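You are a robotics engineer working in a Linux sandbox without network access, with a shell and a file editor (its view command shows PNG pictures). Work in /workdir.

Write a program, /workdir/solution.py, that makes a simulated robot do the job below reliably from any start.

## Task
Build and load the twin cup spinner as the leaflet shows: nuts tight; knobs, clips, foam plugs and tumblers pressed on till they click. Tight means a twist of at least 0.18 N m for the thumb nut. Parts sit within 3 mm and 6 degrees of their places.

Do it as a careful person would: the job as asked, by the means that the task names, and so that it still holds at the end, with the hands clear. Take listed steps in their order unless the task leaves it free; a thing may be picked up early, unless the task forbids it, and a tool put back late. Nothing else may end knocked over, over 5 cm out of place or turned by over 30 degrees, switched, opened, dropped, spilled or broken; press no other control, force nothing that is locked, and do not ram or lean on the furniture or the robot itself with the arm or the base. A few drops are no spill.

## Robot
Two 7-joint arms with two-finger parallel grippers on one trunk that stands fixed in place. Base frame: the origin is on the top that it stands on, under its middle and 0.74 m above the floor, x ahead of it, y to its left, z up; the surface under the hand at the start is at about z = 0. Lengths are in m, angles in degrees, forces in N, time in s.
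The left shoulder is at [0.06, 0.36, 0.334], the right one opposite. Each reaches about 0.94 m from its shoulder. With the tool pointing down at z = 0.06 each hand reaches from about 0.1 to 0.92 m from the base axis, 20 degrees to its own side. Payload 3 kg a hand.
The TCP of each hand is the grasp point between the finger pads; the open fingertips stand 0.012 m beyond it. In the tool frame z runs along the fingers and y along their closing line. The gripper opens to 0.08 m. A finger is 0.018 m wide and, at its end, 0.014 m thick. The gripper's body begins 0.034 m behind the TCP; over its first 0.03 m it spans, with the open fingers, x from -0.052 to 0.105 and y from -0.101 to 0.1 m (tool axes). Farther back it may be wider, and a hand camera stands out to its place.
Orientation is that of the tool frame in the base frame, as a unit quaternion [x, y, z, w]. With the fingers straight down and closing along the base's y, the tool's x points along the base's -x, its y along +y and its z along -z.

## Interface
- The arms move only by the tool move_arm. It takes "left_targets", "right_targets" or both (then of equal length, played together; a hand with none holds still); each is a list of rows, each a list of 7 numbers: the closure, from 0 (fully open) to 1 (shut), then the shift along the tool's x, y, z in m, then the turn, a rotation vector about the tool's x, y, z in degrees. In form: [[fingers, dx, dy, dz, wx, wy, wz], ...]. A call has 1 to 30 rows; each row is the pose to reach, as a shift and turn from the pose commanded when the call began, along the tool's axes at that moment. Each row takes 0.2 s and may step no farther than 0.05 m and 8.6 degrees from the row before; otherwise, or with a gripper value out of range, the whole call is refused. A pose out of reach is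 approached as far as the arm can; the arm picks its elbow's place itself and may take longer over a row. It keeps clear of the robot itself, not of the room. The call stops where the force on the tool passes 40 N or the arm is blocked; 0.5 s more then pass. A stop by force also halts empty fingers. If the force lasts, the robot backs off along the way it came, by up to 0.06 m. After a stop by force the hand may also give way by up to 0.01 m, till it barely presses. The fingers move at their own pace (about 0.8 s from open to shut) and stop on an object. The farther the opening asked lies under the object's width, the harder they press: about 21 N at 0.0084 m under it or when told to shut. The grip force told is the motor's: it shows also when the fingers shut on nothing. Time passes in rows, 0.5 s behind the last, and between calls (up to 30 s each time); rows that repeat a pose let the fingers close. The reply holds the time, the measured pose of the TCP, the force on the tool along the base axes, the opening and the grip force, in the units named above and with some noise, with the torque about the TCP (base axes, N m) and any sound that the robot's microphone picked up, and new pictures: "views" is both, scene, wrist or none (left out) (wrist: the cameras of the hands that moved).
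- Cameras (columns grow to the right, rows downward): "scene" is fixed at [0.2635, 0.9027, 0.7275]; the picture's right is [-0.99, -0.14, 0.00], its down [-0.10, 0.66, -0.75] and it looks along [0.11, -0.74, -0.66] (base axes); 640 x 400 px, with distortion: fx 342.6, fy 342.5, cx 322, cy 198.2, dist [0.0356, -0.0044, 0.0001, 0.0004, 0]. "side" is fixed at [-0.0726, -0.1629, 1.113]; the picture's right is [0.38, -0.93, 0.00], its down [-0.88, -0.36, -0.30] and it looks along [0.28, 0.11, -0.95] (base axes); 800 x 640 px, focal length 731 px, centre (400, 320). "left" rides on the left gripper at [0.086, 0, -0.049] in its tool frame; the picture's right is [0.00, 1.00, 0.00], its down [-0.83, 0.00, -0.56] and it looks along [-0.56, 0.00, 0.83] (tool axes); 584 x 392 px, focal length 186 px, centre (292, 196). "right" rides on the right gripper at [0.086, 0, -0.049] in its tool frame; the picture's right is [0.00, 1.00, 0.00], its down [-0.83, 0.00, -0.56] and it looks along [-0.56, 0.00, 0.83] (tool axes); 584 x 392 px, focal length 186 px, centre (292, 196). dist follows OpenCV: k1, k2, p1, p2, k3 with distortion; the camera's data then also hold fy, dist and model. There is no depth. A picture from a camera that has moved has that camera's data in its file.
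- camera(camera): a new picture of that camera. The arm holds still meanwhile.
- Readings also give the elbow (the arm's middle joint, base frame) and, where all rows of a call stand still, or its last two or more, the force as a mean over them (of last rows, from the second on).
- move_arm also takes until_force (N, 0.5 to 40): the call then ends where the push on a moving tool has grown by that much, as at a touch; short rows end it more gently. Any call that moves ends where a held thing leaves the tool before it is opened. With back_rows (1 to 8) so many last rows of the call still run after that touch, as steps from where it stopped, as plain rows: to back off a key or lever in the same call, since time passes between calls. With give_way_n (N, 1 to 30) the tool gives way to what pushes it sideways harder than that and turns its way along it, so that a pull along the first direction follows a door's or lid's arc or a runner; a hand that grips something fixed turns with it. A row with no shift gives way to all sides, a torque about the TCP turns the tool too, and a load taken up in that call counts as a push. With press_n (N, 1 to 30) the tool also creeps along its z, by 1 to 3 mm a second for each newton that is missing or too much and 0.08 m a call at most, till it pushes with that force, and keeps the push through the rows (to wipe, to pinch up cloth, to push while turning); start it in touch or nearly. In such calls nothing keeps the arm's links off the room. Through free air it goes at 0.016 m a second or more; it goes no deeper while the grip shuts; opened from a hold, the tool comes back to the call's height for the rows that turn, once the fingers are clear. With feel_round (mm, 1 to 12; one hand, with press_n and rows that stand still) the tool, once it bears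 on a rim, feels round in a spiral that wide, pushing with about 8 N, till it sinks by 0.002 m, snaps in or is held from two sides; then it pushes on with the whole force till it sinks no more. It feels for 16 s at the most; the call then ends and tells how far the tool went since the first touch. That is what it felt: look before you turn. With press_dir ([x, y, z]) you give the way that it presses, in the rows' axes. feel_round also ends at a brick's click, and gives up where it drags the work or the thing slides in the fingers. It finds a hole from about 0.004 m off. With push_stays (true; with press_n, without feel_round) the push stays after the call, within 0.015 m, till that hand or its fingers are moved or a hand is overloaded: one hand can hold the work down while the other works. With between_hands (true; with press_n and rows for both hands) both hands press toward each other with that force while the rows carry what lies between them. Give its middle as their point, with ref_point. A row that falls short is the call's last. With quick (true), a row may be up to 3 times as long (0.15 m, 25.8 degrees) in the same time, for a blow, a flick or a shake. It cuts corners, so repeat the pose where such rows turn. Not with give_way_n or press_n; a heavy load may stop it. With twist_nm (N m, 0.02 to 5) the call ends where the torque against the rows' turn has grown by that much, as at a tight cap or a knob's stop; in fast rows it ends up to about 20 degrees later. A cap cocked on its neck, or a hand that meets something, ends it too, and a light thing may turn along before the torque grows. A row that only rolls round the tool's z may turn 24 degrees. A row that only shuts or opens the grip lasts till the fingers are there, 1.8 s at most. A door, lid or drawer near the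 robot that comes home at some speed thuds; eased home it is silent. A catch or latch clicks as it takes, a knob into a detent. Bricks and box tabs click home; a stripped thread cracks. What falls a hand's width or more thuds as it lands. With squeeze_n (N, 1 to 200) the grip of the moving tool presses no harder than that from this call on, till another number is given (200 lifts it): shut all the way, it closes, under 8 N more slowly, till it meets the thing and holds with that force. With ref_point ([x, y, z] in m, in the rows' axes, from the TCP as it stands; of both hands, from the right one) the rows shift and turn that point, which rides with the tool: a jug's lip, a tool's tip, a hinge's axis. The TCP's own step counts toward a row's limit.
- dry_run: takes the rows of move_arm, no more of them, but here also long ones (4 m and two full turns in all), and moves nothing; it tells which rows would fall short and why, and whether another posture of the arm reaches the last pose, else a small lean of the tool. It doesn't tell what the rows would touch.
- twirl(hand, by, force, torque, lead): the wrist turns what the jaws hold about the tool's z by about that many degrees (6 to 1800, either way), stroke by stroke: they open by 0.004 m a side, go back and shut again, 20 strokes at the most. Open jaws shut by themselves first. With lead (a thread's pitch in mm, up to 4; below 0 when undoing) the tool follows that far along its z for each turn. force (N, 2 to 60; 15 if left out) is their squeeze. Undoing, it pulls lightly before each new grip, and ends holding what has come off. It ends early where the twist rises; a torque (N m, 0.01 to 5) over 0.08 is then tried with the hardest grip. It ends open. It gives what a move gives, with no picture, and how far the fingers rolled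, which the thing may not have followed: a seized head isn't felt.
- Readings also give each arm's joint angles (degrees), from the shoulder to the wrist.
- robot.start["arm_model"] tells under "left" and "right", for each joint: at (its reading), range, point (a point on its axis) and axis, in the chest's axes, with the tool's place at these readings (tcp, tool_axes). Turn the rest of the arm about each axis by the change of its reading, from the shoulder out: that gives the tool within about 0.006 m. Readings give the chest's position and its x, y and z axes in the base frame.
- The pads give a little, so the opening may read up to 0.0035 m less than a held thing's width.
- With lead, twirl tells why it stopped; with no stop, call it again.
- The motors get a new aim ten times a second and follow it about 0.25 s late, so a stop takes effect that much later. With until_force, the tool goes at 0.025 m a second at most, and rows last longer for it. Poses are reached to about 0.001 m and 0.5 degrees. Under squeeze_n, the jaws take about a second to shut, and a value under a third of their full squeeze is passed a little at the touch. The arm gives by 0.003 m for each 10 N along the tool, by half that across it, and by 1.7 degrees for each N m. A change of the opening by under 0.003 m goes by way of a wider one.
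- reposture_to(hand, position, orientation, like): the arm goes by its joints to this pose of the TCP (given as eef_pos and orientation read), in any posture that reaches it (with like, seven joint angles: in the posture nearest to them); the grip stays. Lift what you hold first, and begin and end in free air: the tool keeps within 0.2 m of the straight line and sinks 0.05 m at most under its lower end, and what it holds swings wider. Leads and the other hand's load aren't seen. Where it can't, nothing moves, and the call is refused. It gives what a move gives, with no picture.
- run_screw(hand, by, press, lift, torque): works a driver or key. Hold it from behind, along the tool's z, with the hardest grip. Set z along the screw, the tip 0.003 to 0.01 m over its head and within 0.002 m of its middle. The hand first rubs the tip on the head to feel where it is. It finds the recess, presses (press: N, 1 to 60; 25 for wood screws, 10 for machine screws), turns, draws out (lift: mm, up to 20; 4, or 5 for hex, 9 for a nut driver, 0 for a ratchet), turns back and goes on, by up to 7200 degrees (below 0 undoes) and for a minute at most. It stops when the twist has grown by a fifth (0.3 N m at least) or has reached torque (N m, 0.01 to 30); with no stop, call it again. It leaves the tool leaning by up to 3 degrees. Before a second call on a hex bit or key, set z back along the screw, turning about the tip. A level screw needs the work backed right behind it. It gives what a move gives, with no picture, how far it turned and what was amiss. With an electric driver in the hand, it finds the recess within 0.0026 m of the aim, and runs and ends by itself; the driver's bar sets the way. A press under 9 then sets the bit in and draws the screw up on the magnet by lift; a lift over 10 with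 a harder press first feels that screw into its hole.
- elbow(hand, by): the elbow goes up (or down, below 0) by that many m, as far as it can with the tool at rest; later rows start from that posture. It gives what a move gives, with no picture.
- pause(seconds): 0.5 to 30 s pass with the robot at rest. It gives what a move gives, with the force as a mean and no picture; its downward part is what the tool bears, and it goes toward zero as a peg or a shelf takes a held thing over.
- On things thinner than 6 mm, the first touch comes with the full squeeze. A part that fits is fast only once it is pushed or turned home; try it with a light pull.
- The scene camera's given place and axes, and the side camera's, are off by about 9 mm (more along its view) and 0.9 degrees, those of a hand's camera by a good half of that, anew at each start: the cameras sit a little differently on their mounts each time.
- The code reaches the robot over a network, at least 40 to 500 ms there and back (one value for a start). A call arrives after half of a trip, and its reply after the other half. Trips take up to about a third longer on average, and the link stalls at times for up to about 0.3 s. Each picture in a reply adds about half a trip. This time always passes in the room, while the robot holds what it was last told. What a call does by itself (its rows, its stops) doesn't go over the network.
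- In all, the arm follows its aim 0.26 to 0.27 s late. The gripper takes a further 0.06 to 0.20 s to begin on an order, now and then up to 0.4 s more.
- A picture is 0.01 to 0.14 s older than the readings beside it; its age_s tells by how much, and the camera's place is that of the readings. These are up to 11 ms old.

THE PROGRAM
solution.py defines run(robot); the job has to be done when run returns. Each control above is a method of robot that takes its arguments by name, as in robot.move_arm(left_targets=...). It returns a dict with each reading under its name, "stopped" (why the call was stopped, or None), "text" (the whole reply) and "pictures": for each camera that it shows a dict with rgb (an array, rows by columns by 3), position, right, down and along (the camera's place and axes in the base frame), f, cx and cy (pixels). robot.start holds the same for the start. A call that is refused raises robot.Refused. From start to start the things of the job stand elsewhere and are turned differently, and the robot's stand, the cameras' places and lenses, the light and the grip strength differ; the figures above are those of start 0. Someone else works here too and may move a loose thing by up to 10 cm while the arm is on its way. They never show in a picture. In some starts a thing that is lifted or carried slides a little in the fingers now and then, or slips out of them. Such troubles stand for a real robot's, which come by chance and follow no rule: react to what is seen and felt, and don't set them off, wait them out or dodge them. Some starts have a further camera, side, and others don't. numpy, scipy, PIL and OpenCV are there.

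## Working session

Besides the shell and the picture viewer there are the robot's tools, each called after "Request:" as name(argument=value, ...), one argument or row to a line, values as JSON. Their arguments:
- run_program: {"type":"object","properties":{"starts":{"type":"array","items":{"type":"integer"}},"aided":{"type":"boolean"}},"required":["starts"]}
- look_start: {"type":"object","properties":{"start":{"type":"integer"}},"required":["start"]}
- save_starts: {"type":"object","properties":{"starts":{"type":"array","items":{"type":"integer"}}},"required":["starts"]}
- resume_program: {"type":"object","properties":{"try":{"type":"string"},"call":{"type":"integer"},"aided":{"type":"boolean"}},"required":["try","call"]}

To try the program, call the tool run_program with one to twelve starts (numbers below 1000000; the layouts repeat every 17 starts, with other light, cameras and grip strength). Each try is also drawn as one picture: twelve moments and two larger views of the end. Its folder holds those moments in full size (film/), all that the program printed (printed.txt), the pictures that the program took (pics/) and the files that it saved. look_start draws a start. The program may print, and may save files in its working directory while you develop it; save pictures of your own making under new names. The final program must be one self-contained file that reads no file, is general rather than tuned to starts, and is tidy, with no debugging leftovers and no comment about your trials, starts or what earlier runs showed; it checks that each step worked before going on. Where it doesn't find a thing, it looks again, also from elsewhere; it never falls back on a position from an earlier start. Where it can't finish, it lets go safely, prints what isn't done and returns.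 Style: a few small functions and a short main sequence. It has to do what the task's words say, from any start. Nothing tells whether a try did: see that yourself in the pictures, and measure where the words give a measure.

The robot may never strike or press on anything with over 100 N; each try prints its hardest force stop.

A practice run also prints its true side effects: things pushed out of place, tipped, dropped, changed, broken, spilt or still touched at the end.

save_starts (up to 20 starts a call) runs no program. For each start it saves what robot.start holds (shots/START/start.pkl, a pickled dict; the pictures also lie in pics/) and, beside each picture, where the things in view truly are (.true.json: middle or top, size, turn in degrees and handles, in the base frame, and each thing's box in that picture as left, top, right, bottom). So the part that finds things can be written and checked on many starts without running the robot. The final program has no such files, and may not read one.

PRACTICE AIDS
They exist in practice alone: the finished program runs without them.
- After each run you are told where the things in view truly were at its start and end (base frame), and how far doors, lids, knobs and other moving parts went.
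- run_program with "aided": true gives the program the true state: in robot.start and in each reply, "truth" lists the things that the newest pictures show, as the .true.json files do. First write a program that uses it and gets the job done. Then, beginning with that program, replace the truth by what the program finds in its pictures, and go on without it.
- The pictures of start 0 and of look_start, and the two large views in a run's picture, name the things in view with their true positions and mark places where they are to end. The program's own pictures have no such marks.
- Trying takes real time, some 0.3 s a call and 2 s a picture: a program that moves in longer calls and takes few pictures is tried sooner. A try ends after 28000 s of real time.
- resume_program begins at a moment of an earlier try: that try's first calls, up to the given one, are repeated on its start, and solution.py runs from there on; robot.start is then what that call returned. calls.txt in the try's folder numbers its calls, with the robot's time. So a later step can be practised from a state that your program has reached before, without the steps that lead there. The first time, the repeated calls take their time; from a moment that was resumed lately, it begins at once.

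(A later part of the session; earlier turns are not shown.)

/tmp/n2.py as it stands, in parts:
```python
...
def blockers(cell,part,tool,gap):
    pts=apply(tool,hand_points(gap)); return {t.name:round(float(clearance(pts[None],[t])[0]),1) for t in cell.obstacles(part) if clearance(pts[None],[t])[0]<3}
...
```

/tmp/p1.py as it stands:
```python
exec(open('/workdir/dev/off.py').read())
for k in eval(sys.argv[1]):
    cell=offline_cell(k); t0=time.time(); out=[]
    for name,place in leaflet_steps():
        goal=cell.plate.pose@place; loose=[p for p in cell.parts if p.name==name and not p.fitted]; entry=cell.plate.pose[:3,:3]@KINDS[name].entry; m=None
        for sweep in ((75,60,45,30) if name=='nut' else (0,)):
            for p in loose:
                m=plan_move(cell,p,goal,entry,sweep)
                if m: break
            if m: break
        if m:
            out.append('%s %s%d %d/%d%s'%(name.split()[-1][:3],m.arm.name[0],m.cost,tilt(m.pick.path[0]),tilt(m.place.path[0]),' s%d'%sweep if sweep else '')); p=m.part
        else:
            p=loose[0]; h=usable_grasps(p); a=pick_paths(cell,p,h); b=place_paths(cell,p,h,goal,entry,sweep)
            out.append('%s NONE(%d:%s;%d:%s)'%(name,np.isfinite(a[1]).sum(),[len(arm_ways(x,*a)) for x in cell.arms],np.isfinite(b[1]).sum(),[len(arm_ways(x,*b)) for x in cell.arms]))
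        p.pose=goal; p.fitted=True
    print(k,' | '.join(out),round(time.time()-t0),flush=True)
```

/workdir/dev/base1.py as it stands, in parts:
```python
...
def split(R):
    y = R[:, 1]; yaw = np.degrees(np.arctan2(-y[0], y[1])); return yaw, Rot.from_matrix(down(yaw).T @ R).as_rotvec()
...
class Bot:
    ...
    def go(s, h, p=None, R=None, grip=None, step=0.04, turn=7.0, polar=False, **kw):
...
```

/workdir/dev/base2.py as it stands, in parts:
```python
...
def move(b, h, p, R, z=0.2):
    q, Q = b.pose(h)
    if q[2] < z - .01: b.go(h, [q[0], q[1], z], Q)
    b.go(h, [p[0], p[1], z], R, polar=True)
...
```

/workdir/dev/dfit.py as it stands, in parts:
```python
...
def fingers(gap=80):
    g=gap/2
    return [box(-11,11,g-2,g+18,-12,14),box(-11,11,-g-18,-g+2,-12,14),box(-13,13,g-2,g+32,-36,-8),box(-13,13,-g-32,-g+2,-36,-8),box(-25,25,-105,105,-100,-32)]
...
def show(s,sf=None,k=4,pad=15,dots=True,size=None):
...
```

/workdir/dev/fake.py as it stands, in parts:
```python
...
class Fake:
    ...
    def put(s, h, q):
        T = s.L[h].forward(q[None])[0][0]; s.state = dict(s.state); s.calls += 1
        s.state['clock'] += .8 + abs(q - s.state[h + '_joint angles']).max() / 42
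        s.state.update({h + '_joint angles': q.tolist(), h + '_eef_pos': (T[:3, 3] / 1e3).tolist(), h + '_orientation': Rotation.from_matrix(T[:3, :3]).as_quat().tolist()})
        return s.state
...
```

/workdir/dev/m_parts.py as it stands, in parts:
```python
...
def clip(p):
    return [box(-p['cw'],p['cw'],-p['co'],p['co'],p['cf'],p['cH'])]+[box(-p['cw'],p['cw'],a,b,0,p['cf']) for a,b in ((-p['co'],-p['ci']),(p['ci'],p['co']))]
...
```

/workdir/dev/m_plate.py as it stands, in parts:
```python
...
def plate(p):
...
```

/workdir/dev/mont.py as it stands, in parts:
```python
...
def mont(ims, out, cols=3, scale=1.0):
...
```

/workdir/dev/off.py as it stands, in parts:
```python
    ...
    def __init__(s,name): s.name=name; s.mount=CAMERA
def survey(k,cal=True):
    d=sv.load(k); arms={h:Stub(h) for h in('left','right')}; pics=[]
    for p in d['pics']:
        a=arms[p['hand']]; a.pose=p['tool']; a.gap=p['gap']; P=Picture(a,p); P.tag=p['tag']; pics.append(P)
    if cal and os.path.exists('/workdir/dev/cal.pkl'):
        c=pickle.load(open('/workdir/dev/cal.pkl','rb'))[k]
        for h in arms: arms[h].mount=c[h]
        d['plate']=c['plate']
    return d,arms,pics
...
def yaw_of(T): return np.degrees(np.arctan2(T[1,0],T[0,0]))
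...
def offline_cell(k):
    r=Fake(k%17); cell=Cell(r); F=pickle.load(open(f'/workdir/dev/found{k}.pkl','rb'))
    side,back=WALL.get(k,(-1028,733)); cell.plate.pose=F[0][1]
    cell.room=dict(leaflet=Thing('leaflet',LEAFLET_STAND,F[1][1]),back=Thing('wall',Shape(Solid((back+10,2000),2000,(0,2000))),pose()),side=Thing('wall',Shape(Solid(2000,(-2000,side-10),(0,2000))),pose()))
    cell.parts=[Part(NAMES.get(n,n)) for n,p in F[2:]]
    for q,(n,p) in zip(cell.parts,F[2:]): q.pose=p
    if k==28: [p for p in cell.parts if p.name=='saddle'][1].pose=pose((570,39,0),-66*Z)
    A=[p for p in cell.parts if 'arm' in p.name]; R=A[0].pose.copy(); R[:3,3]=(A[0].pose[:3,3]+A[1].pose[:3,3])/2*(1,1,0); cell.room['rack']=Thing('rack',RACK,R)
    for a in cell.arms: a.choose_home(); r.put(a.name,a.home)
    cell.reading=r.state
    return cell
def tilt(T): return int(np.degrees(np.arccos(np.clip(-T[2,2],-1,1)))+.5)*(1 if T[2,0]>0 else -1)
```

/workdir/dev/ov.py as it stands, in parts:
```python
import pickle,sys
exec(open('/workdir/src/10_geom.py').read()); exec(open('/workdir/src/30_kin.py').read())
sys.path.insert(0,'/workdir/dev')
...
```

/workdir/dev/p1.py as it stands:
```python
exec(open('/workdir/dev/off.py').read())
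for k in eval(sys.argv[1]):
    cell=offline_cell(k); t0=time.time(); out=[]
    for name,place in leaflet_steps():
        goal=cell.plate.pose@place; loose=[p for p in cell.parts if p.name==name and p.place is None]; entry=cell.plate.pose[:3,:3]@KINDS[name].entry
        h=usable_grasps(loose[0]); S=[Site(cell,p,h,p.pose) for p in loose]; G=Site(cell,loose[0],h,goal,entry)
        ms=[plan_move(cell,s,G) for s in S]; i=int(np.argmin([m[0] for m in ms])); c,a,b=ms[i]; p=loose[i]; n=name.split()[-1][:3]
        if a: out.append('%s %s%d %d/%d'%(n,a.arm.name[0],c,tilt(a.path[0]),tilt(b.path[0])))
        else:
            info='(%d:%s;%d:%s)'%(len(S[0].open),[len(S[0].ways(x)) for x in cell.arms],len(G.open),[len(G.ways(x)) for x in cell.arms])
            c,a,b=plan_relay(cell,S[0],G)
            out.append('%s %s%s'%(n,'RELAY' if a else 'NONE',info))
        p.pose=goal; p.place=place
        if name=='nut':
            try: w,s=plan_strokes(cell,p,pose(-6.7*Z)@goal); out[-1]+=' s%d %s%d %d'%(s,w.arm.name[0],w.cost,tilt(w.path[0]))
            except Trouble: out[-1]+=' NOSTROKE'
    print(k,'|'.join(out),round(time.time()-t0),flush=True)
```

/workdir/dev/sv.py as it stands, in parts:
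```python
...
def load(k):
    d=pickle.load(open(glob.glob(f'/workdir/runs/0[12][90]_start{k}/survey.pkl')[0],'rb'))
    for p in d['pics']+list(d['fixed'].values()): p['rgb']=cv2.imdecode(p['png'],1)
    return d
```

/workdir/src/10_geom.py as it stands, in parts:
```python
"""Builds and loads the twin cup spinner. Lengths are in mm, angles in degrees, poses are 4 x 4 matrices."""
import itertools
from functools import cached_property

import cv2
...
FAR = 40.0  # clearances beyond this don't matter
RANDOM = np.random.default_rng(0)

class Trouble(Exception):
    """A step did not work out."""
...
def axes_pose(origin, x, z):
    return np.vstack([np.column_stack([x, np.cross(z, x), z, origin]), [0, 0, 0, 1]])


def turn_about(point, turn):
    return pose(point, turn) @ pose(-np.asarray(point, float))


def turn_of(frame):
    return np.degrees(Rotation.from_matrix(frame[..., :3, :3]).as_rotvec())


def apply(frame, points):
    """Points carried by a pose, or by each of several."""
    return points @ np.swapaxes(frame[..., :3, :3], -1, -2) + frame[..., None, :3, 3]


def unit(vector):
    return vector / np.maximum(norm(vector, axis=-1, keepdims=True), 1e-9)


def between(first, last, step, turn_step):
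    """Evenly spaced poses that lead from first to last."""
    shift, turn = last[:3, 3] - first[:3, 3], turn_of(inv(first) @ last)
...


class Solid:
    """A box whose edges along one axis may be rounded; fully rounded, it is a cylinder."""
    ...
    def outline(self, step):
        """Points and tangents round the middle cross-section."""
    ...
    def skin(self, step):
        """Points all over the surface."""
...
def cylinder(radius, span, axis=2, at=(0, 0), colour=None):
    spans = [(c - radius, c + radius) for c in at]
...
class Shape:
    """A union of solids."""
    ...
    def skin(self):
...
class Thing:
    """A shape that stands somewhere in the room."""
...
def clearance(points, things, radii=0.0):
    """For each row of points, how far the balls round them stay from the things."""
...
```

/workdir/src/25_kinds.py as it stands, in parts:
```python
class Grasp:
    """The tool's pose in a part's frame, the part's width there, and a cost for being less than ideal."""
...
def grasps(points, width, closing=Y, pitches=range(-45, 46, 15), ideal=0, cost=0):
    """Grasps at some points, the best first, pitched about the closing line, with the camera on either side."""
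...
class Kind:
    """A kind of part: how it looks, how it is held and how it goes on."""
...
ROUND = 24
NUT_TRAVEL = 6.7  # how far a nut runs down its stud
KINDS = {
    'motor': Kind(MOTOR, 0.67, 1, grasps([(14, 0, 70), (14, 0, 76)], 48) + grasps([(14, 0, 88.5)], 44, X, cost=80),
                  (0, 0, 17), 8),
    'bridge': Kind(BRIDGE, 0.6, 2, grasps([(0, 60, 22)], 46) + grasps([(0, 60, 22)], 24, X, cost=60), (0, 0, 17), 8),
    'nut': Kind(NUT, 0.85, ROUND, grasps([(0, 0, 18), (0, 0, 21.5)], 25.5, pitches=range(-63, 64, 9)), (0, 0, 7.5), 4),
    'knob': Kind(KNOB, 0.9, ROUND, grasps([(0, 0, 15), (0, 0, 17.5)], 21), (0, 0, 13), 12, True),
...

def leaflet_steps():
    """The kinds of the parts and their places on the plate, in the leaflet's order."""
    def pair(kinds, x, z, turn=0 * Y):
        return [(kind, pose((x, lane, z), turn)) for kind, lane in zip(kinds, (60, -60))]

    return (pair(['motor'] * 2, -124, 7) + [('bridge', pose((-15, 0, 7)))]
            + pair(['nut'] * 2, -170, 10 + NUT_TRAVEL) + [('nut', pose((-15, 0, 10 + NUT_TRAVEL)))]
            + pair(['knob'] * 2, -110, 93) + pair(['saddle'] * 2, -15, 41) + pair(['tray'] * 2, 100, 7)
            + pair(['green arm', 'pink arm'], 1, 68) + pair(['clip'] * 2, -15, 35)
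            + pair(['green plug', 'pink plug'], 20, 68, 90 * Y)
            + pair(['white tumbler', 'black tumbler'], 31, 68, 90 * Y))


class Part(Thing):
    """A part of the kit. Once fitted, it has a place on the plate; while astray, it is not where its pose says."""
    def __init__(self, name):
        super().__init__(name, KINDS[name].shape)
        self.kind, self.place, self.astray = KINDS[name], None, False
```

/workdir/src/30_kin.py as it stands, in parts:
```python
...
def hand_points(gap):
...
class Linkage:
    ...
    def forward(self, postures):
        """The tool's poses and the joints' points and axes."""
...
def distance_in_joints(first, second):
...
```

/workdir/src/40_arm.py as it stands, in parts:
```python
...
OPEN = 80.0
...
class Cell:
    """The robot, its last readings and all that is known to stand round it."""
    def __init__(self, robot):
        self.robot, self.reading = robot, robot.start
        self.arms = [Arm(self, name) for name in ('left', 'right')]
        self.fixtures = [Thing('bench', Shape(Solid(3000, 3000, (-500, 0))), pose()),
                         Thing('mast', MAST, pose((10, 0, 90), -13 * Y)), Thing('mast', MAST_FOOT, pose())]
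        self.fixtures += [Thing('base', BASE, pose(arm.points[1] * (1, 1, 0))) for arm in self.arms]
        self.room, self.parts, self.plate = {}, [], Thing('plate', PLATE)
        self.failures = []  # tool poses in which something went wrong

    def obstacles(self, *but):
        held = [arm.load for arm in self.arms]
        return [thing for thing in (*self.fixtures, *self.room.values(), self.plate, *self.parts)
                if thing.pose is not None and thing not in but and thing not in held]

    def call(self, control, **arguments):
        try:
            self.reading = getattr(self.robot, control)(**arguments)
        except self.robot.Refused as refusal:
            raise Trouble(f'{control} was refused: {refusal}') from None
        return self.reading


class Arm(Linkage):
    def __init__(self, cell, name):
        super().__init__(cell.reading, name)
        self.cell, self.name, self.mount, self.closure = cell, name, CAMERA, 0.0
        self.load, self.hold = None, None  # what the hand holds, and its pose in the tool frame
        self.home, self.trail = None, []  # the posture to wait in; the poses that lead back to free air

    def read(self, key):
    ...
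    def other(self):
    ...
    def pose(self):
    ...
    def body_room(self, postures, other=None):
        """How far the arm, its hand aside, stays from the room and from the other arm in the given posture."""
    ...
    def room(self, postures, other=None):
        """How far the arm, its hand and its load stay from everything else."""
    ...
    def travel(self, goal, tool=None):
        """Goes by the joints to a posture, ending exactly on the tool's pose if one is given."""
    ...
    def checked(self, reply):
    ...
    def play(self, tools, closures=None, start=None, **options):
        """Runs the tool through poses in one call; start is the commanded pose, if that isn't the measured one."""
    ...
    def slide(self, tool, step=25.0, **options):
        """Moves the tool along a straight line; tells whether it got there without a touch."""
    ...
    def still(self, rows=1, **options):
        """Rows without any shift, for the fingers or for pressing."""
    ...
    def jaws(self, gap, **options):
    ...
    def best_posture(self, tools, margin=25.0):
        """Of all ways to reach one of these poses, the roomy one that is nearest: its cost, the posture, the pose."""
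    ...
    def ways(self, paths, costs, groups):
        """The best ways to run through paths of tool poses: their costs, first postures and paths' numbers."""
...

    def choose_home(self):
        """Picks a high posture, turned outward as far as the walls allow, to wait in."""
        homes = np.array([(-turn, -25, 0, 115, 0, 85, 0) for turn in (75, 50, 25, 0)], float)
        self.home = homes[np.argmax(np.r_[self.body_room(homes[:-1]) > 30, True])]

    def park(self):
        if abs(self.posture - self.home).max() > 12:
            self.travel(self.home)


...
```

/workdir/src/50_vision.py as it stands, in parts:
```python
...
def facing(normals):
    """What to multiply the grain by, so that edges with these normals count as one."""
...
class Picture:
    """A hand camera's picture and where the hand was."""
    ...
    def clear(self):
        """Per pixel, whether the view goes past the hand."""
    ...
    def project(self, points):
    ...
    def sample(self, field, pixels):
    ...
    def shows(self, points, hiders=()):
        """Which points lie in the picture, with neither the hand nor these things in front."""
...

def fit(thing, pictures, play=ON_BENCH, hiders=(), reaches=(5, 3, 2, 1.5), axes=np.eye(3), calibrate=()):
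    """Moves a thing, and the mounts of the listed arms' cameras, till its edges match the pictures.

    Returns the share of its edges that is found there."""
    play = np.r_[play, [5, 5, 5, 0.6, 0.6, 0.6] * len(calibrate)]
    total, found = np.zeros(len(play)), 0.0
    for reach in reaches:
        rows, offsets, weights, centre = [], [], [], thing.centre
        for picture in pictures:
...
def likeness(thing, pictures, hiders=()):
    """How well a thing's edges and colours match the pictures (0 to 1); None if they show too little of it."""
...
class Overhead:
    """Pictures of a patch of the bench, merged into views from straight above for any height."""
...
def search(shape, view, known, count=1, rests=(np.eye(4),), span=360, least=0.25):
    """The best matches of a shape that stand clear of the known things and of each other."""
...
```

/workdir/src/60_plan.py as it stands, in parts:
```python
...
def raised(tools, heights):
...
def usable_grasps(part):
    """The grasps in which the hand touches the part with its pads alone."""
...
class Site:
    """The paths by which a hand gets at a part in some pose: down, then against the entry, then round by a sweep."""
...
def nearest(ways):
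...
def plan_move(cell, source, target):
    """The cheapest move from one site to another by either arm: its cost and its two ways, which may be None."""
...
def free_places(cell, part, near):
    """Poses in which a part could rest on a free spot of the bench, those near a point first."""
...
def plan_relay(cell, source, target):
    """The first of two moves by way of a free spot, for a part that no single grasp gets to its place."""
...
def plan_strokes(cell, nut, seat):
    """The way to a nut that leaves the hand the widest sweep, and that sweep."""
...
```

View /workdir/shots/1/pics/000_scene.png

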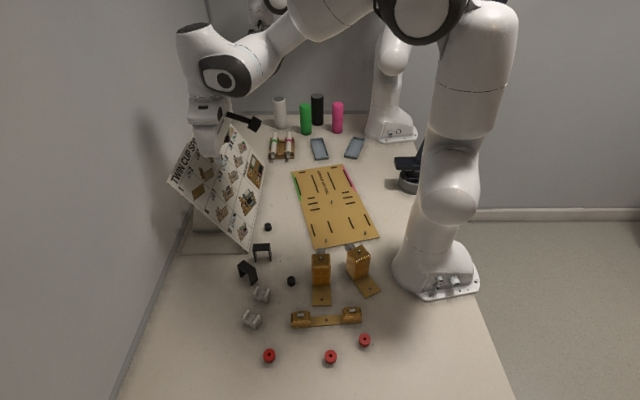

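```bash
cd /workdir
cat > src/70_survey.py <<'EOF'


# ---------------------------------------------------------------- looking round

def look(arm):
    return Picture(arm, arm.cell.robot.camera(camera=arm.name)['pictures'][arm.name])


def view(arms, eye, target):
    """A picture of a target from this eye, by whichever of the arms gets there best; None if none does."""
    sight = unit(target - eye)
    camera = axes_pose(eye, unit(np.cross(sight, Y + 0.01)), sight)
    tools = np.array([camera @ pose(turn=roll * Z) @ inv(pose(CAMERA[:3, 3], -22 * Y)) for roll in range(0, 360, 20)])
    options = [(arm, *arm.best_posture(tools)) for arm in arms if not arm.load]
    for arm, _, posture, tool in sorted(options, key=lambda o: o[1] + distance_in_joints(o[0].other.posture, o[0].other.home)):
        if posture is not None:
            try:
                arm.go(posture, tool)
                return look(arm)
            except Trouble as trouble:
                print('Looking from elsewhere:', trouble)
    return None


def views(arms, centre, stations, count):
    """So many pictures from stations round a centre, each given by the eye's offset and the target's."""
    pictures = (view(arms, centre + station[:3], centre + (*station[3:], 0)) for station in np.array(stations, float))
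    found = list(itertools.islice(filter(None, pictures), count))
    if not found:
        raise Trouble('no camera gets there')
    return found


def block(name, x, y, top):
    return Thing(name, Shape(Solid(x, y, (0, top))), pose())


def edge_response(pictures, lines, along):
    """How plainly each line (a row of points on the bench) shows as an edge."""
    total, count, points = 0, 20, lines.reshape(-1, 3)
    for picture in pictures:
        seen = picture.shows(points) & (norm(points - picture.camera[:3, 3], axis=1) < 850)
        pixels = picture.project(points)
        response = -(picture.sample(picture.grain, pixels) * facing(unit(picture.project(points + along) - pixels))).real
        total, count = (a + b.reshape(len(lines), -1).sum(1) for a, b in ((total, response * seen), (count, seen)))
    return total / count


def find_walls(cell, pictures):
    """Takes a wall to stand behind the bench's far edge and beside its right one."""
    middle = cell.plate.pose[:3, 3] * (1, 1, 0)
    for name, outward, along, span, offsets in (('back', X, Y, (220, 700), np.r_[-600:-230:15, 230:600:15]),
                                                ('side', -Y, X, (430, 800), np.r_[-300:330:15])):
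        distances = np.arange(*span, 2.0)
        response = edge_response(pictures, middle + distances[:, None, None] * outward + offsets[:, None] * along, along)
        distance = distances[response.argmax()] if response.max() > 0.15 else span[1]
        wall = Shape(Solid((8, 2000), 2000, (0, 2000)))
        cell.room[name] = Thing('wall', wall, axes_pose(middle + distance * outward, outward, Z))


def find_plate(cell):
    """Looks the bench over from high up and returns the pictures once they show the plate."""
    pictures = []
    for x, y in ((330, 0), (330, 300), (480, -150)):
        for arm, side in zip(cell.arms, (100, -330)):
            pictures += filter(None, [view([arm], np.array([x, y + side, 420.0]), np.array([x + 20, y + side, 0.0]))])
        found = search(PLATE, Overhead(pictures, (0, -900), (800, 700), 6), [], least=0.2) if pictures else []
        if found:
            cell.plate.pose = found[0].pose
            return pictures
    raise Trouble('the plate was not found')


def calibrate(cell, pictures):
    """Finds the cameras' mounts and the plate's pose together, and settles which end of the plate is which."""
    trials = []
    for start in (cell.plate.pose, cell.plate.pose @ pose(turn=180 * Z)):
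        cell.plate.pose = start
        for arm in cell.arms:
            arm.mount = CAMERA
        found = fit(cell.plate, pictures, (8, 8, 1, 0, 0, 4), reaches=(10, 7, 5, 3, 2, 1.5, 1.5), calibrate=cell.arms)
        trials.append((found, cell.plate.pose, [arm.mount for arm in cell.arms]))
    found, cell.plate.pose, mounts = max(trials, key=lambda trial: trial[0])
    for arm, mount in zip(cell.arms, mounts):
        arm.mount = mount
    if found < 0.3:
        raise Trouble('the plate does not match its model')


def find_leaflet(cell, pictures):
    middle, rests = cell.plate.pose[:2, 3], [pose(turn=yaw * Z) @ LEAN for yaw in (-4, 0, 4)]
    found = search(LEAFLET, Overhead(pictures, middle + (0, -300), middle + (400, 300), 5), [cell.plate], 1, rests, 0)
    if not found:
        raise Trouble('the leaflet was not found')
    cell.room['leaflet'] = Thing('leaflet', LEAFLET_STAND, found[0].pose)


def find_parts(cell, overheads, rests=slice(1)):
    """Looks in views from above for the parts that are astray, resting in the chosen ways."""
    for name, kind in KINDS.items():
        wanted = [part for part in cell.parts if part.astray and part.name == name]
        known = [thing for thing in cell.obstacles() if thing.name not in ('bench', 'wall', 'unseen', 'rack')]
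        found, span = [], 0 if kind.folds == ROUND and rests == slice(1) else 360 // min(kind.folds, 2)
        for overhead in overheads if wanted else ():
            found += search(kind.shape, overhead, known + found, len(wanted), kind.rests[rests], span, 0.6 * kind.likeness)
            if sum(match.score > 0.8 * kind.likeness for match in found) >= len(wanted):
                overheads = sorted(overheads, key=lambda other: other is not overhead)
                break
        for part, match in zip(wanted, sorted(found, key=lambda match: -match.score)):
            part.pose, part.astray = match.pose, False


def scan_sides(cell, shift=0):
    """Views from above of the bench on either side of the plate."""
    overheads = []
    for side in (1, -1):
        centre = np.array([360 + shift, cell.plate.pose[1, 3] + 370 * side, 0])
        stations = np.array([(0, -170, 265, 0, -40), (-20, -20, 335, 0, 0), (-110, 60, 280, -70, 0),
                             (90, 50, 280, 60, 0), (190, -30, 290, 190, 0)]) * (1, side, 1, 1, side)
        overheads.append(Overhead(views(cell.arms, centre, stations, 5), (60, centre[1] - 290), (740, centre[1] + 290)))
    return overheads


def survey(cell):
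    """Finds the plate, the walls, the leaflet and all the parts."""
    cell.room = {'unseen': block('unseen', (100, 2000), 2000, 135), 'leaflet': block('leaflet', (400, 2000), 2000, 280),
                 'back': block('wall', (680, 2000), 2000, 2000), 'side': block('wall', 2000, (-2000, -530), 2000)}
    cell.choose_homes()
    pictures = find_plate(cell)
    find_walls(cell, pictures)
    x, y = cell.plate.pose[:2, 3]
    cell.room['leaflet'] = block('leaflet', (x + 200, 2000), (y - 300, y + 300), 270)
    stations = np.array([(-30, 60, 260, 0, 0), (50, -100, 240, 0, 0), (-80, 200, 240, 0, 50), (0, 280, 260, 0, 60),
                         (-60, -40, 300, 0, 0), (40, 140, 300, 0, 0)])
    close = [picture for arm, side in zip(cell.arms, (1, -1))
             for picture in views([arm], np.array([x, y, 0]), stations * (1, side, 1, 1, side), 3)]
    calibrate(cell, close)
    find_leaflet(cell, close)
    cell.parts = [Part(name) for name, _ in leaflet_steps()]
    for shift in (0, -50):
        overheads = scan_sides(cell, shift)
        find_walls(cell, [picture for overhead in overheads for picture in overhead.pictures])
        find_parts(cell, overheads + [Overhead(close, (60, y - 200), (740, y + 200))])
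        if not any(part.astray for part in cell.parts):
            break
    else:
        raise Trouble('not found: ' + ', '.join(part.name for part in cell.parts if part.astray))
    first, second = (part.pose for part in cell.parts if 'arm' in part.name)
    cell.room['rack'] = Thing('rack', RACK, pose((second - first)[:3, 3] / 2 - first[2, 3] * Z) @ first)
    del cell.room['unseen']
    cell.choose_homes()


def seek(cell, part):
    """Finds a part that has been moved or dropped: near where it last was, or else anywhere on the bench."""
    centre = part.centre * (1, 1, 0)
    cell.room['unseen'] = block('unseen', centre[0] + np.array([-200, 200]), centre[1] + np.array([-200, 200]), 135)
    stations = [(0, 0, 270, 0, 0), (-110, 50, 250, -20, 0), (70, -100, 250, 0, -20), (70, 110, 250, 0, 20),
                (-80, -110, 270, 0, 0), (150, 0, 290, 30, 0), (0, 200, 300, 0, 30), (0, -200, 300, 0, -30)]
    try:
        for wide in (False, True):
            overheads = scan_sides(cell) if wide else [
                Overhead(views(cell.arms, centre, stations, 4), centre[:2] - 240, centre[:2] + 240)]
            find_parts(cell, overheads)
            if not part.astray:
                return
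    finally:
        del cell.room['unseen']
    raise Trouble(f'the {part.name} is lost')
EOF
cat > src/80_skills.py <<'EOF'


# ---------------------------------------------------------------- handling the parts

def misfit(part, first, second):
    """How far (mm) and by what angle two poses of a part differ; a round part's own turn doesn't count."""
    step = inv(first) @ second
    turn = np.degrees(np.arccos(min(step[2, 2], 1))) if part.kind.folds == ROUND else norm(turn_of(step))
    return norm(apply(step, part.shape.centre) - part.shape.centre), turn


def others(cell, *but):
    return [part for part in cell.parts if part not in but and not part.astray]


def spot(cell, part, picture):
    """Fits a loose part anew, and marks it as astray if it doesn't show."""
    before, hiders = part.pose, others(cell, part)
    fit(part, [picture], hiders=hiders, reaches=(8, 5, 3, 2, 1.5))
    score = likeness(part, [picture], hiders)
    if score is not None and score < 0.4 * part.kind.likeness:
        part.pose, part.astray = before, True
        raise Trouble(f'the {part.name} is not where it was')


def locate_plate(cell, picture):
    """Fits the plate anew and takes the fitted parts along."""
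    before = cell.plate.pose
    if fit(cell.plate, [picture], (4, 4, 0, 0, 0, 2), others(cell), (6, 4, 2.5, 1.5)) < 0.2:
        cell.plate.pose = before
    for part in cell.parts:
        if part.place is not None:
            part.pose = cell.plate.pose @ part.place


def check_hold(arm, picture):
    """Follows the load if it has slid in the fingers."""
    part = arm.load
    if abs(arm.gap - arm.held_gap) > 4:
        raise Trouble(f'the {part.name} has left the fingers')
    expected = part.pose = picture.tool @ arm.hold
    fit(part, [picture], (3, 0, 3, 0, 4, 0), reaches=(8, 5, 3, 2), axes=picture.tool[:3, :3])
    shift, turn = misfit(part, expected, part.pose)
    if shift > 2.5 or turn > 4:
        arm.hold = inv(picture.tool) @ part.pose
    part.pose = picture.tool @ arm.hold


def descend(arm, tool):
    """Goes on gently toward the work, noting the way back."""
    arm.trail.append(arm.pose)
    if not arm.slide(tool, until_force=4):
        arm.cell.failures.append(tool)
        raise Trouble(f'the {arm.name} hand met something')


def back_out(arm):
    while arm.trail:
        arm.slide(arm.trail.pop())


def settle(arm, tool, direction):
    """Hops to and fro along a direction till the tool stands squarely on the line through this pose."""
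    for _ in range(10):
        error = (tool - arm.pose)[:3, 3]
        along = error @ direction
        if norm(error - along * direction) < 0.5 and norm(turn_of(inv(arm.pose) @ tool)) < 0.5:
            return
        arm.checked(arm.play([pose((np.copysign(1.5, along) - along) * direction) @ tool]))


def push(arm, direction, force, seat, **options):
    """Presses along a direction till the tool sinks no more or is past its seat; tells whether a click was heard."""
    clicked = False
    for _ in range(12):
        before = arm.pose
        rows = int(np.clip((seat - before)[:3, 3] @ direction / (0.4 * force), 0, 22)) + 6
        reply = arm.checked(arm.still(rows, press_n=force, press_dir=(direction @ before[:3, :3]).tolist(), **options))
        clicked |= bool(re.search('heard:.*(snap|click)', reply['text']))
        if (arm.pose - before)[:3, 3] @ direction < 0.7 or (arm.pose - seat)[:3, 3] @ direction > 3:
            break
    return clicked


def take(cell, way):
    """Picks a part up, steering by what the hand's camera shows."""
    arm, part = way.arm, way.part
    part.pose = way.place
    arm.jaws(way.gap)
    arm.go(way.posture, way.path[0])
    for height in (22, 0, None):
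        spot(cell, part, look(arm))
        shift, turn = misfit(part, way.place, part.pose)
        if shift > 6 or turn > 8:
            raise Trouble(f'the {part.name} stands elsewhere')
        if height is not None:
            descend(arm, raised(part.pose @ way.grasp.tool, height))
    arm.checked(arm.jaws(0))
    if abs(arm.gap + 1 - way.grasp.width) > 3.5:
        arm.jaws(way.gap)
        part.astray = True
        raise Trouble(f'the fingers missed the {part.name}')
    slid = inv(arm.pose) @ part.pose @ way.grasp.tool
    arm.hold = pose(slid[:3, 3] * (1, 0, 1), turn_of(slid) * Y) @ inv(way.grasp.tool)
    arm.load, arm.held_gap, arm.trail = part, arm.gap, arm.trail[:1]
    back_out(arm)


def bring(cell, way, goal):
    """Carries the load to where it meets its goal, a function, and returns the tool's pose for the seat."""
    arm = way.arm
    arm.go(way.posture, way.path[0])
    for height in (22, 0, None):
        picture = look(arm)
        check_hold(arm, picture)
        locate_plate(cell, picture)
        seat = goal() @ inv(arm.hold)
        if norm((seat - way.path[-1])[:3, 3]) > 8 or norm(turn_of(inv(seat) @ way.path[-1])) > 6:
            raise Trouble(f'the way for the {way.part.name} has changed')
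        if height is not None:
            descend(arm, raised(pose(way.entry) @ seat, height))
    return seat


def release(arm, gap):
    arm.checked(arm.jaws(gap))
    arm.load.pose, arm.load = arm.pose @ arm.hold, None


def set_down(cell, way):
    """Puts the load on the bench."""
    push(way.arm, -Z, 4, bring(cell, way, lambda: way.place))
    release(way.arm, way.gap)
    way.part.pose = way.place
    back_out(way.arm)


def mount(cell, way):
    """Presses the load into its place on the plate and lets go once it sits there."""
    arm, part, direction = way.arm, way.part, -unit(way.entry)
    place = inv(cell.plate.pose) @ way.place
    seat = bring(cell, way, lambda: cell.plate.pose @ place)
    settle(arm, pose(way.entry) @ seat, direction)
    arm.trail.append(arm.pose)
    clicked = push(arm, direction, 4, seat)
    for force, options in ((part.kind.force, {}), (part.kind.force, {'feel_round': 4}), (2 * part.kind.force, {})):
        clicked |= push(arm, direction, force, seat, **options)
        if (seat - arm.pose)[:3, 3] @ direction < 1.8 and clicked >= part.kind.clicks:
            release(arm, way.gap)
            part.place = place
            part.pose = cell.plate.pose @ place
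            return back_out(arm)
    raise Trouble(f'the {part.name} did not go home')


def stroke(arm, start, sweep, gap):
    """Opens, swings back to the start, grips the nut and turns it; returns the twist at the end."""
    now = arm.pose
    commanded = now @ pose(-(arm.read('force') @ now[:3, :3]) * (0.15, 0.15, 0.3) * (norm(arm.read('force')) > 2))
    back = [commanded] + between(commanded, start, 25, 8.3)
    onward = [start] + between(start, turn_about(start[:3, 3], -sweep * Z) @ start, 25, 8.3)
    closures = [1 - gap / OPEN] * len(back) + [0.8] * (len(onward) + 2)
    arm.checked(arm.play(back + onward + onward[-1:] * 2, closures, commanded))
    if not 22 < arm.gap < 28:
        raise Trouble('the fingers missed the nut')
    return arm.read('torque')[2]


def tighten(cell, nut):
    """Runs a nut down its stud, stroke by stroke, till it is tight."""
    way, sweep = plan_strokes(cell, nut, pose(-NUT_TRAVEL * Z) @ nut.pose)
    arm, start = way.arm, inv(cell.plate.pose) @ way.place @ way.grasp.tool
    arm.jaws(way.gap)
    arm.go(way.posture, way.path[0])
    for height in (22, 0):
        locate_plate(cell, look(arm))
        descend(arm, raised(cell.plate.pose @ start, height))
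    for count in range(1, int(600 * NUT_TRAVEL / sweep)):
        if stroke(arm, cell.plate.pose @ start, sweep, way.gap) > TIGHT:
            nut.place = pose(-NUT_TRAVEL * Z) @ nut.place
            arm.jaws(way.gap)
            return back_out(arm)
        if count % 8 == 0:
            locate_plate(cell, look(arm))
    raise Trouble('the nut does not get tight')


def hand_space():
    """Points in the plate's frame that hand and wrist take up in the usual grasps, grasp by grasp."""
    points = np.vstack([hand_points(40)[::9], cylinder(58, (-250, -130)).skin(45)])
    tools = [pose((x, lane, z), lane / 60 * yaw * Z) @ pose(turn=tilt * Y) @ axes_pose(0 * Z, -np.sign(tilt) * X, -Z)
             for lane in (-60, 60) for x, z, tilt, yaw in ((-170, 30, -36, 25), (-170, 30, -36, -10), (-170, 30, -36, -45),
                                                          (-15, 62, 15, 0), (100, 26, 15, 0), (230, 68, 45, 0))]
    return apply(np.array(tools), points)


def roomiest_plate_pose(cell):
    """The pose, near the plate's present one, that leaves the hands most room."""
    fixed = [thing for thing in cell.obstacles(cell.plate, *cell.parts) if thing.name != 'bench']
    staying = [part for part in cell.parts if part.name not in ('motor', 'bridge', 'nut')]
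    space, rim, options = hand_space(), PLATE.solids[0].outline(15)[0], []
    for dx, dy, yaw in itertools.product(range(-40, 41, 10), range(-40, 41, 10), range(-15, 16, 5)):
        place = pose((dx, dy, 0)) @ cell.plate.pose @ pose(turn=yaw * Z)
        path = np.array(between(cell.plate.pose, place, 20, 6))
        effort = np.hypot(dx, dy) / 4 + abs(yaw) / 2
        if np.hypot(dx, dy) < 42 and (not effort or clearance(apply(path, rim), fixed + cell.parts)[-1] > 6):
            want = (np.maximum(25 - clearance(apply(place, space), fixed), 0).sum()
                    + np.maximum(8 - clearance(apply(place, space[:3]), staying), 0).sum() / 2)
            options.append((want + effort + 35 * bool(effort), place))
    return min(options, key=lambda option: option[0])[1]


def make_room(cell):
    """Slides the bare plate a little, held by its inner ribs, if it lies too near a base or the leaflet."""
    goal = roomiest_plate_pose(cell)
    if np.allclose(goal, cell.plate.pose):
        return
    site = Site(cell, cell.plate, RIB_GRASPS, cell.plate.pose)
    target = Site(cell, cell.plate, RIB_GRASPS, goal)
    way = plan_move(cell, site, target)[1]
    if not way:
        return
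    arm = way.arm
    arm.jaws(OPEN)
    arm.go(way.posture, way.path[0])
    for height in (22, 5):
        locate_plate(cell, look(arm))
        descend(arm, raised(cell.plate.pose @ way.grasp.tool, height))
    push(arm, -Z, 2, raised(arm.pose, -5))
    arm.jaws(0)
    if abs(arm.gap - way.grasp.width) < 4:
        motion = goal @ inv(cell.plate.pose)
        arm.slide(motion @ arm.pose, step=4)
        cell.plate.pose, arm.trail = goal, [motion @ arm.trail[0]]
    arm.jaws(OPEN)
    back_out(arm)
    locate_plate(cell, look(arm))
EOF
cat > src/90_main.py <<'EOF'


# ---------------------------------------------------------------- the job

def plan_pick(cell, name, goal, entry):
    """Ways to take a loose part of a kind and to bring it to its goal, or else to a spot on the way there."""
    loose = [part for part in cell.parts if part.name == name and part.place is None]
    holds = usable_grasps(loose[0])
    sites = [(Site(cell, part, holds, part.pose), Site(cell, part, holds, goal, entry)) for part in loose]
    _, first, second = min((plan_move(cell, *pair) for pair in sites), key=lambda move: move[0])
    if first:
        return first, second, True
    for pair in sites:
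        _, first, second = plan_relay(cell, *pair)
        if first:
            return first, second, False
    raise Trouble(f'no hand can bring the {name} to its place')


def plan_put(arm, goal=None, entry=None):
    """A way to bring the load, held as it is, to its goal, or else to a free spot."""
    cell, part = arm.cell, arm.load
    holds = [Grasp(inv(arm.hold), arm.held_gap + 1, 0)]
    places = ((place, SET_DOWN) for place in free_places(cell, part, arm.pose[:3, 3]))
    for place, way_in in itertools.chain([(goal, entry)] if goal is not None else [], places):
        way = nearest(Site(cell, part, holds, place, way_in).ways(arm))
        if way:
            return way, place is goal
    raise Trouble(f'there is nowhere to put the {part.name}')


def recover(cell):
    """Gets the hands back to free air, and notes a load that is gone."""
    for arm in cell.arms:
        if arm.load and abs(arm.gap - arm.held_gap) > 4:
            arm.load.pose, arm.load.astray, arm.load = arm.pose @ arm.hold, True, None
        elif arm.trail and not arm.load and arm.read('grasp_force') > 5:
            arm.jaws(arm.gap + 8)
        back_out(arm)


def persist(cell, action, *arguments):
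    """Does something, and tries again after a mishap."""
    for attempt in range(TRIES):
        try:
            recover(cell)
            for part in cell.parts:
                if part.astray:
                    seek(cell, part)
            return action(cell, *arguments)
        except Trouble as trouble:
            if attempt == TRIES - 1:
                raise
            print('Trying again:', trouble)


def install(cell, name, place):
    """Brings a part of a kind to a place on the plate, if need be by way of the bench, and returns it."""
    for _ in range(4):
        goal, entry = cell.plate.pose @ place, cell.plate.pose[:3, :3] @ KINDS[name].entry
        holder = next((arm for arm in cell.arms if arm.load), None)
        if holder:
            way, final = plan_put(holder, goal, entry)
        else:
            first, way, final = plan_pick(cell, name, goal, entry)
            take(cell, first)
        if final:
            mount(cell, way)
            return way.part
        set_down(cell, way)
    raise Trouble(f'the {name} cannot be turned the right way')


def withdraw(cell):
    """Sets down what a hand still holds, and takes both hands clear."""
    for arm in cell.arms:
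        if arm.load:
            set_down(cell, plan_put(arm)[0])
    for arm in cell.arms:
        arm.park()


def run(robot):
    cell, steps = Cell(robot), leaflet_steps()
    try:
        survey(cell)
        persist(cell, make_room)
        while steps:
            part = persist(cell, install, *steps[0])
            if part.name == 'nut':
                persist(cell, tighten, part)
            del steps[0]
        print('The spinner is built and loaded.')
    except Trouble as trouble:
        print(f'Stopped: {trouble}. Not done:', ', '.join(name for name, _ in steps))
    try:
        recover(cell)
        withdraw(cell)
    except Trouble as trouble:
        print('The hands are not clear:', trouble)
EOF
python - <<'EOF'
s=open('/workdir/src/10_geom.py').read()
s=s.replace("import itertools\n","import itertools\nimport re\n").replace("RANDOM =","TRIES = 6\nRANDOM =")
open('/workdir/src/10_geom.py','w').write(s)
s=open('/workdir/src/25_kinds.py').read()
s=s.replace("KINDS = {","TIGHT = 0.23  # N m\nRIB_GRASPS = (grasps([(65, 0, 19), (130, 0, 19)], 64, pitches=[0])\n              + grasps([(-110, 0, 19)], 71, pitches=[0], cost=20))\nKINDS = {")
s=s.replace("self.kind, self.place, self.astray = KINDS[name], None, False","self.kind, self.place, self.astray = KINDS[name], None, True")
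# search order: plain parts first, the faint ones last
s=s.replace("def leaflet_steps","SEARCH_ORDER = ('motor', 'bridge', 'nut', 'clip', 'knob', 'saddle', 'green plug', 'pink plug', 'black tumbler', 'tray',\n                'green arm', 'pink arm', 'white tumbler')\n\n\ndef leaflet_steps")
open('/workdir/src/25_kinds.py','w').write(s)
s=open('/workdir/src/70_survey.py').read()
s=s.replace("    for name, kind in KINDS.items():\n        wanted = [","    for name in SEARCH_ORDER:\n        kind, wanted = KINDS[name], [")
open('/workdir/src/70_survey.py','w').write(s)
s=open('/workdir/src/40_arm.py').read()
s=s.replace("Thing('plate', PLATE)\n","Thing('plate', PLATE)\n        self.plate.kind = Kind(PLATE, 1, 1, RIB_GRASPS, 0 * Z, 0)\n")
s=s.replace("""        held = [arm.load for arm in self.arms]
""","""        held = [arm.load for arm in self.arms] + [part for part in self.parts if part.astray]
""")
s=s.replace("    def call(self, control",'''    def choose_homes(self):
        """Picks for each arm a high posture to wait in, turned outward as far as the walls allow."""
        for arm, side in zip(self.arms, (-1, 1)):
            homes = np.array([(side * -turn, -25, 0, 115, 0, 85, 0) for turn in (75, 50, 25, 0)], float)
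            arm.home = homes[np.argmax(np.r_[arm.body_room(homes[:-1]) > 30, True])]

    def call(self, control''')
a=s.index("    def choose_home(self)"); b=s.index("    def park(self)")
s=s[:a]+'''    def go(self, posture, tool):
        self.other.park()
        self.travel(posture, tool)

'''+s[b:]
s=s.replace("self.load, self.hold = None, None  # what the hand holds, and its pose in the tool frame","self.load, self.hold, self.held_gap = None, None, 0  # what the hand holds, its pose in the tool frame, its width")
open('/workdir/src/40_arm.py','w').write(s)
s=open('/workdir/dev/off.py').read()
s=s.replace("q.pose=p","q.pose=p; q.astray=False").replace("    for a in cell.arms: a.choose_home(); r.put(a.name,a.home)","    cell.choose_homes()\n    for a in cell.arms: r.put(a.name,a.home)").replace("def survey(k","def old_survey(k")
open('/workdir/dev/off.py','w').write(s)
s=open('/workdir/dev/p1.py').read()
s=s.replace("t0=time.time(); out=[]","t0=time.time(); g=roomiest_plate_pose(cell); out=['NOTE %s %d %.0fs'%((g-cell.plate.pose)[:2,3],yaw_of(inv(cell.plate.pose)@g),time.time()-t0)]\n    if not np.allclose(g,cell.plate.pose): out[0]+=' '+str(plan_move(cell,Site(cell,cell.plate,RIB_GRASPS,cell.plate.pose),Site(cell,cell.plate,RIB_GRASPS,g))[0])[:3]\n    cell.plate.pose=g")
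open('/workdir/dev/p1.py','w').write(s)
EOF
cat > /tmp/h.py <<'EOF'
exec(open('/workdir/dev/off.py').read())
cell=offline_cell(20)
for a in cell.arms:
    for q1 in (-75,75): print(a.name,q1,a.forward(np.array([[q1,-25,0,115,0,85,0.]]))[0][0,:3,3])
    print(a.home)
EOF
OMP_NUM_THREADS=1 python /tmp/h.py
```

```text
left -75 [171.47 776.49 539.21]
left 75 [171.52 -56.03 539.21]
[ 75. -25.   0. 115.   0.  85.   0.]
right -75 [ 172.01 -775.92  539.07]
right 75 [171.52  56.5  539.07]
[-50. -25.   0. 115.   0.  85.   0.]
```

```bash
cd /workdir; python - <<'EOF'
s=open('/workdir/src/40_arm.py').read()
s=s.replace("""        for arm, side in zip(self.arms, (-1, 1)):
            homes = np.array([(side * -turn, -25, 0, 115, 0, 85, 0) for turn in (75, 50, 25, 0)], float)
""","""        homes = np.array([(-turn, -25, 0, 115, 0, 85, 0) for turn in (75, 50, 25, 0)], float)
        for arm in self.arms:
""")
open('/workdir/src/40_arm.py','w').write(s)
EOF
cat > dev/pf.py <<'EOF'
import sys,re
for l in sys.stdin:
    P=l.strip().split('|'); print(P[0],[p for p in P[1:] if 'NO' in p or 'REL' in p or re.search(r's(15|30)|[lr](1[6-9]|[23]\d)\d',p)] if len(P)>5 else '')
EOF
export OMP_NUM_THREADS=1; (timeout 570 python dev/p1.py "[17,18,19,20,21,22,23,24]" > /tmp/o1 2>&1 &  timeout 570 python dev/p1.py "range(25,34)" > /tmp/o2 2>&1; wait); cat /tmp/o1 /tmp/o2 | python dev/pf.py
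```

```text
17 NOTE [0. 0.] 0 5s ['mot NONE(1:[0, 0];30:[39, 115])', 'nut l99 54/54 s30 l91 45']
18 NOTE [ 40. -10.] -14 4s -4. []
19 NOTE [-40.   0.] 0 3s 41. ['cli RELAY(3:[18, 18];9:[0, 22])']
20 NOTE [-20.   0.] 5 4s 19. ['tra r208 30/30']
21 NOTE [0. 0.] 0 4s ['nut r39 27/27 s30 r44 27', 'arm r223 15/15']
22 NOTE [0. 0.] -10 3s 42. []
23 NOTE [0. 0.] 0 3s ['mot RELAY(16:[45, 20];22:[63, 23])', 'nut l55 27/27 s30 r55 27', 'nut l120 -18/-18 s15 l87 -9', 'sad r175 45/45', 'tra r167 15/15', 'tra r190 45/45', 'arm RELAY(5:[0, 19];6:[0, 16])', 'cli RELAY(22:[128, 65];3:[0, 5])']
24 NOTE [-20.   0.] 5 4s -5. ['mot NONE(1:[0, 0];30:[59, 127])']
25 NOTE [-20.   0.] 4 5s 68. ['sad RELAY(11:[84, 68];18:[33, 11])', 'arm RELAY(10:[0, 57];28:[20, 24])']
26 NOTE [0. 0.] 0 3s ['nut r46 36/36 s30 l42 -27', 'arm r209 15/15']
27 NOTE [0. 0.] 0 2s ['arm r223 15/15', 'cli l171 30/30']
28 NOTE [0. 0.] 0 2s ['sad NONE(0:[0, 0];18:[67, 21])', 'tra r178 15/15']
29 NOTE [-30.   0.] 4 3s 68. []
30 NOTE [0. 0.] 0 3s ['cli RELAY(3:[17, 18];9:[3, 22])']
31 NOTE [0. 0.] 0 5s ['sad RELAY(5:[30, 20];16:[24, 8])', 'tra r192 30/30', 'arm RELAY(6:[0, 16];28:[5, 30])']
32 NOTE [-20.   0.] -4 3s 41. ['arm r207 15/15']
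33 NOTE [0. 0.] 0 4s ['kno NONE(0:[0, 0];14:[488, 452])', 'tra RELAY(17:[0, 13];17:[50, 14])', 'arm r193 30/30']
```

```bash
cd /workdir; cat > /tmp/n3.py <<'EOF'
import sys; sys.argv.append('x')
exec(open('/tmp/n2.py').read())
def top(cell,c,r=260,k=1.3):
    im=np.full((int(2*r*k),int(2*r*k),3),255,'u1')
    for t in cell.obstacles():
        if t.name in('bench',): continue
        if t.name=='wall': continue
        P=apply(t.pose,t.shape.skin); P=P[P[:,2]<200]
        for p in P: 
            v=int(min(p[2],150)*1.6); cv2.circle(im,(int((r-(p[1]-c[1]))*k),int((r-(p[0]-c[0]))*k)),1,(v,60,240-v),-1)
    return im
ims=[]
for k,name in ((17,'motor'),(24,'motor'),(28,'saddle'),(33,'knob'),(23,None)):
    cell=offline_cell(k)
    if name is None: ims.append(top(cell,cell.plate.pose[:3,3])); continue
    for p in [p for p in cell.parts if p.name==name]:
        h=usable_grasps(p); S=Site(cell,p,h,p.pose); n=[len(S.ways(a)) for a in cell.arms]
        if not sum(n):
            print(k,name,p.pose[:3,3],yaw_of(p.pose)); ims.append(top(cell,p.pose[:3,3]))
            if name!='knob': print([(tilt(g.tool),g.width,list(blockers(cell,p,p.pose@g.tool,g.width+7))) for g in h][::2])
mont(ims,'/workdir/v/a.png',3,.8)
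EOF
OMP_NUM_THREADS=1 python /tmp/n3.py
```

```text
17 motor [208.72 377.8    0.  ] -98.45600392253343
[(-45, 48, ['base', 'motor']), (-30, 48, ['base']), (-15, 48, ['base']), (0, 48, ['base']), (15, 48, ['base']), (30, 48, ['base']), (45, 48, ['base']), (-45, 48, ['base', 'motor']), (-30, 48, ['base']), (-15, 48, ['base']), (0, 48, ['base']), (15, 48, ['base']), (30, 48, ['base']), (45, 48, ['base']), (0, 44, [])]
24 motor [204.38 388.54   0.  ] -83.02961012995603
[(-45, 48, ['base']), (-30, 48, ['base']), (-15, 48, ['base']), (0, 48, ['base']), (15, 48, ['base']), (30, 48, ['base']), (45, 48, ['base', 'motor']), (-45, 48, ['base']), (-30, 48, ['base']), (-15, 48, ['base']), (0, 48, ['base']), (15, 48, ['base']), (30, 48, ['base']), (45, 48, ['base', 'motor']), (0, 44, [])]
28 saddle [570.  39.   0.] -66.0
[(-45, 36, ['bench', 'clip']), (-15, 36, ['clip']), (15, 36, ['leaflet', 'clip']), (45, 36, ['leaflet', 'clip']), (-30, 36, ['bench', 'clip']), (0, 36, ['leaflet', 'clip']), (30, 36, ['leaflet', 'clip']), (-45, 24, ['bench', 'leaflet']), (-15, 24, ['leaflet', 'clip']), (15, 24, ['leaflet', 'clip']), (45, 24, ['bench', 'leaflet', 'clip']), (-30, 24, ['bench', 'leaflet']), (0, 24, ['leaflet']), (30, 24, ['leaflet', 'clip']), (-45, 24, ['bench', 'leaflet', 'clip']), (-15, 24, ['leaflet', 'clip']), (15, 24, ['leaflet', 'clip']), (45, 24, ['leaflet', 'clip'])]
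33 knob [419.24  34.95   0.  ] 0.8507602728273606
33 knob [533.15  26.13  -0.  ] 1.001374613505058
```

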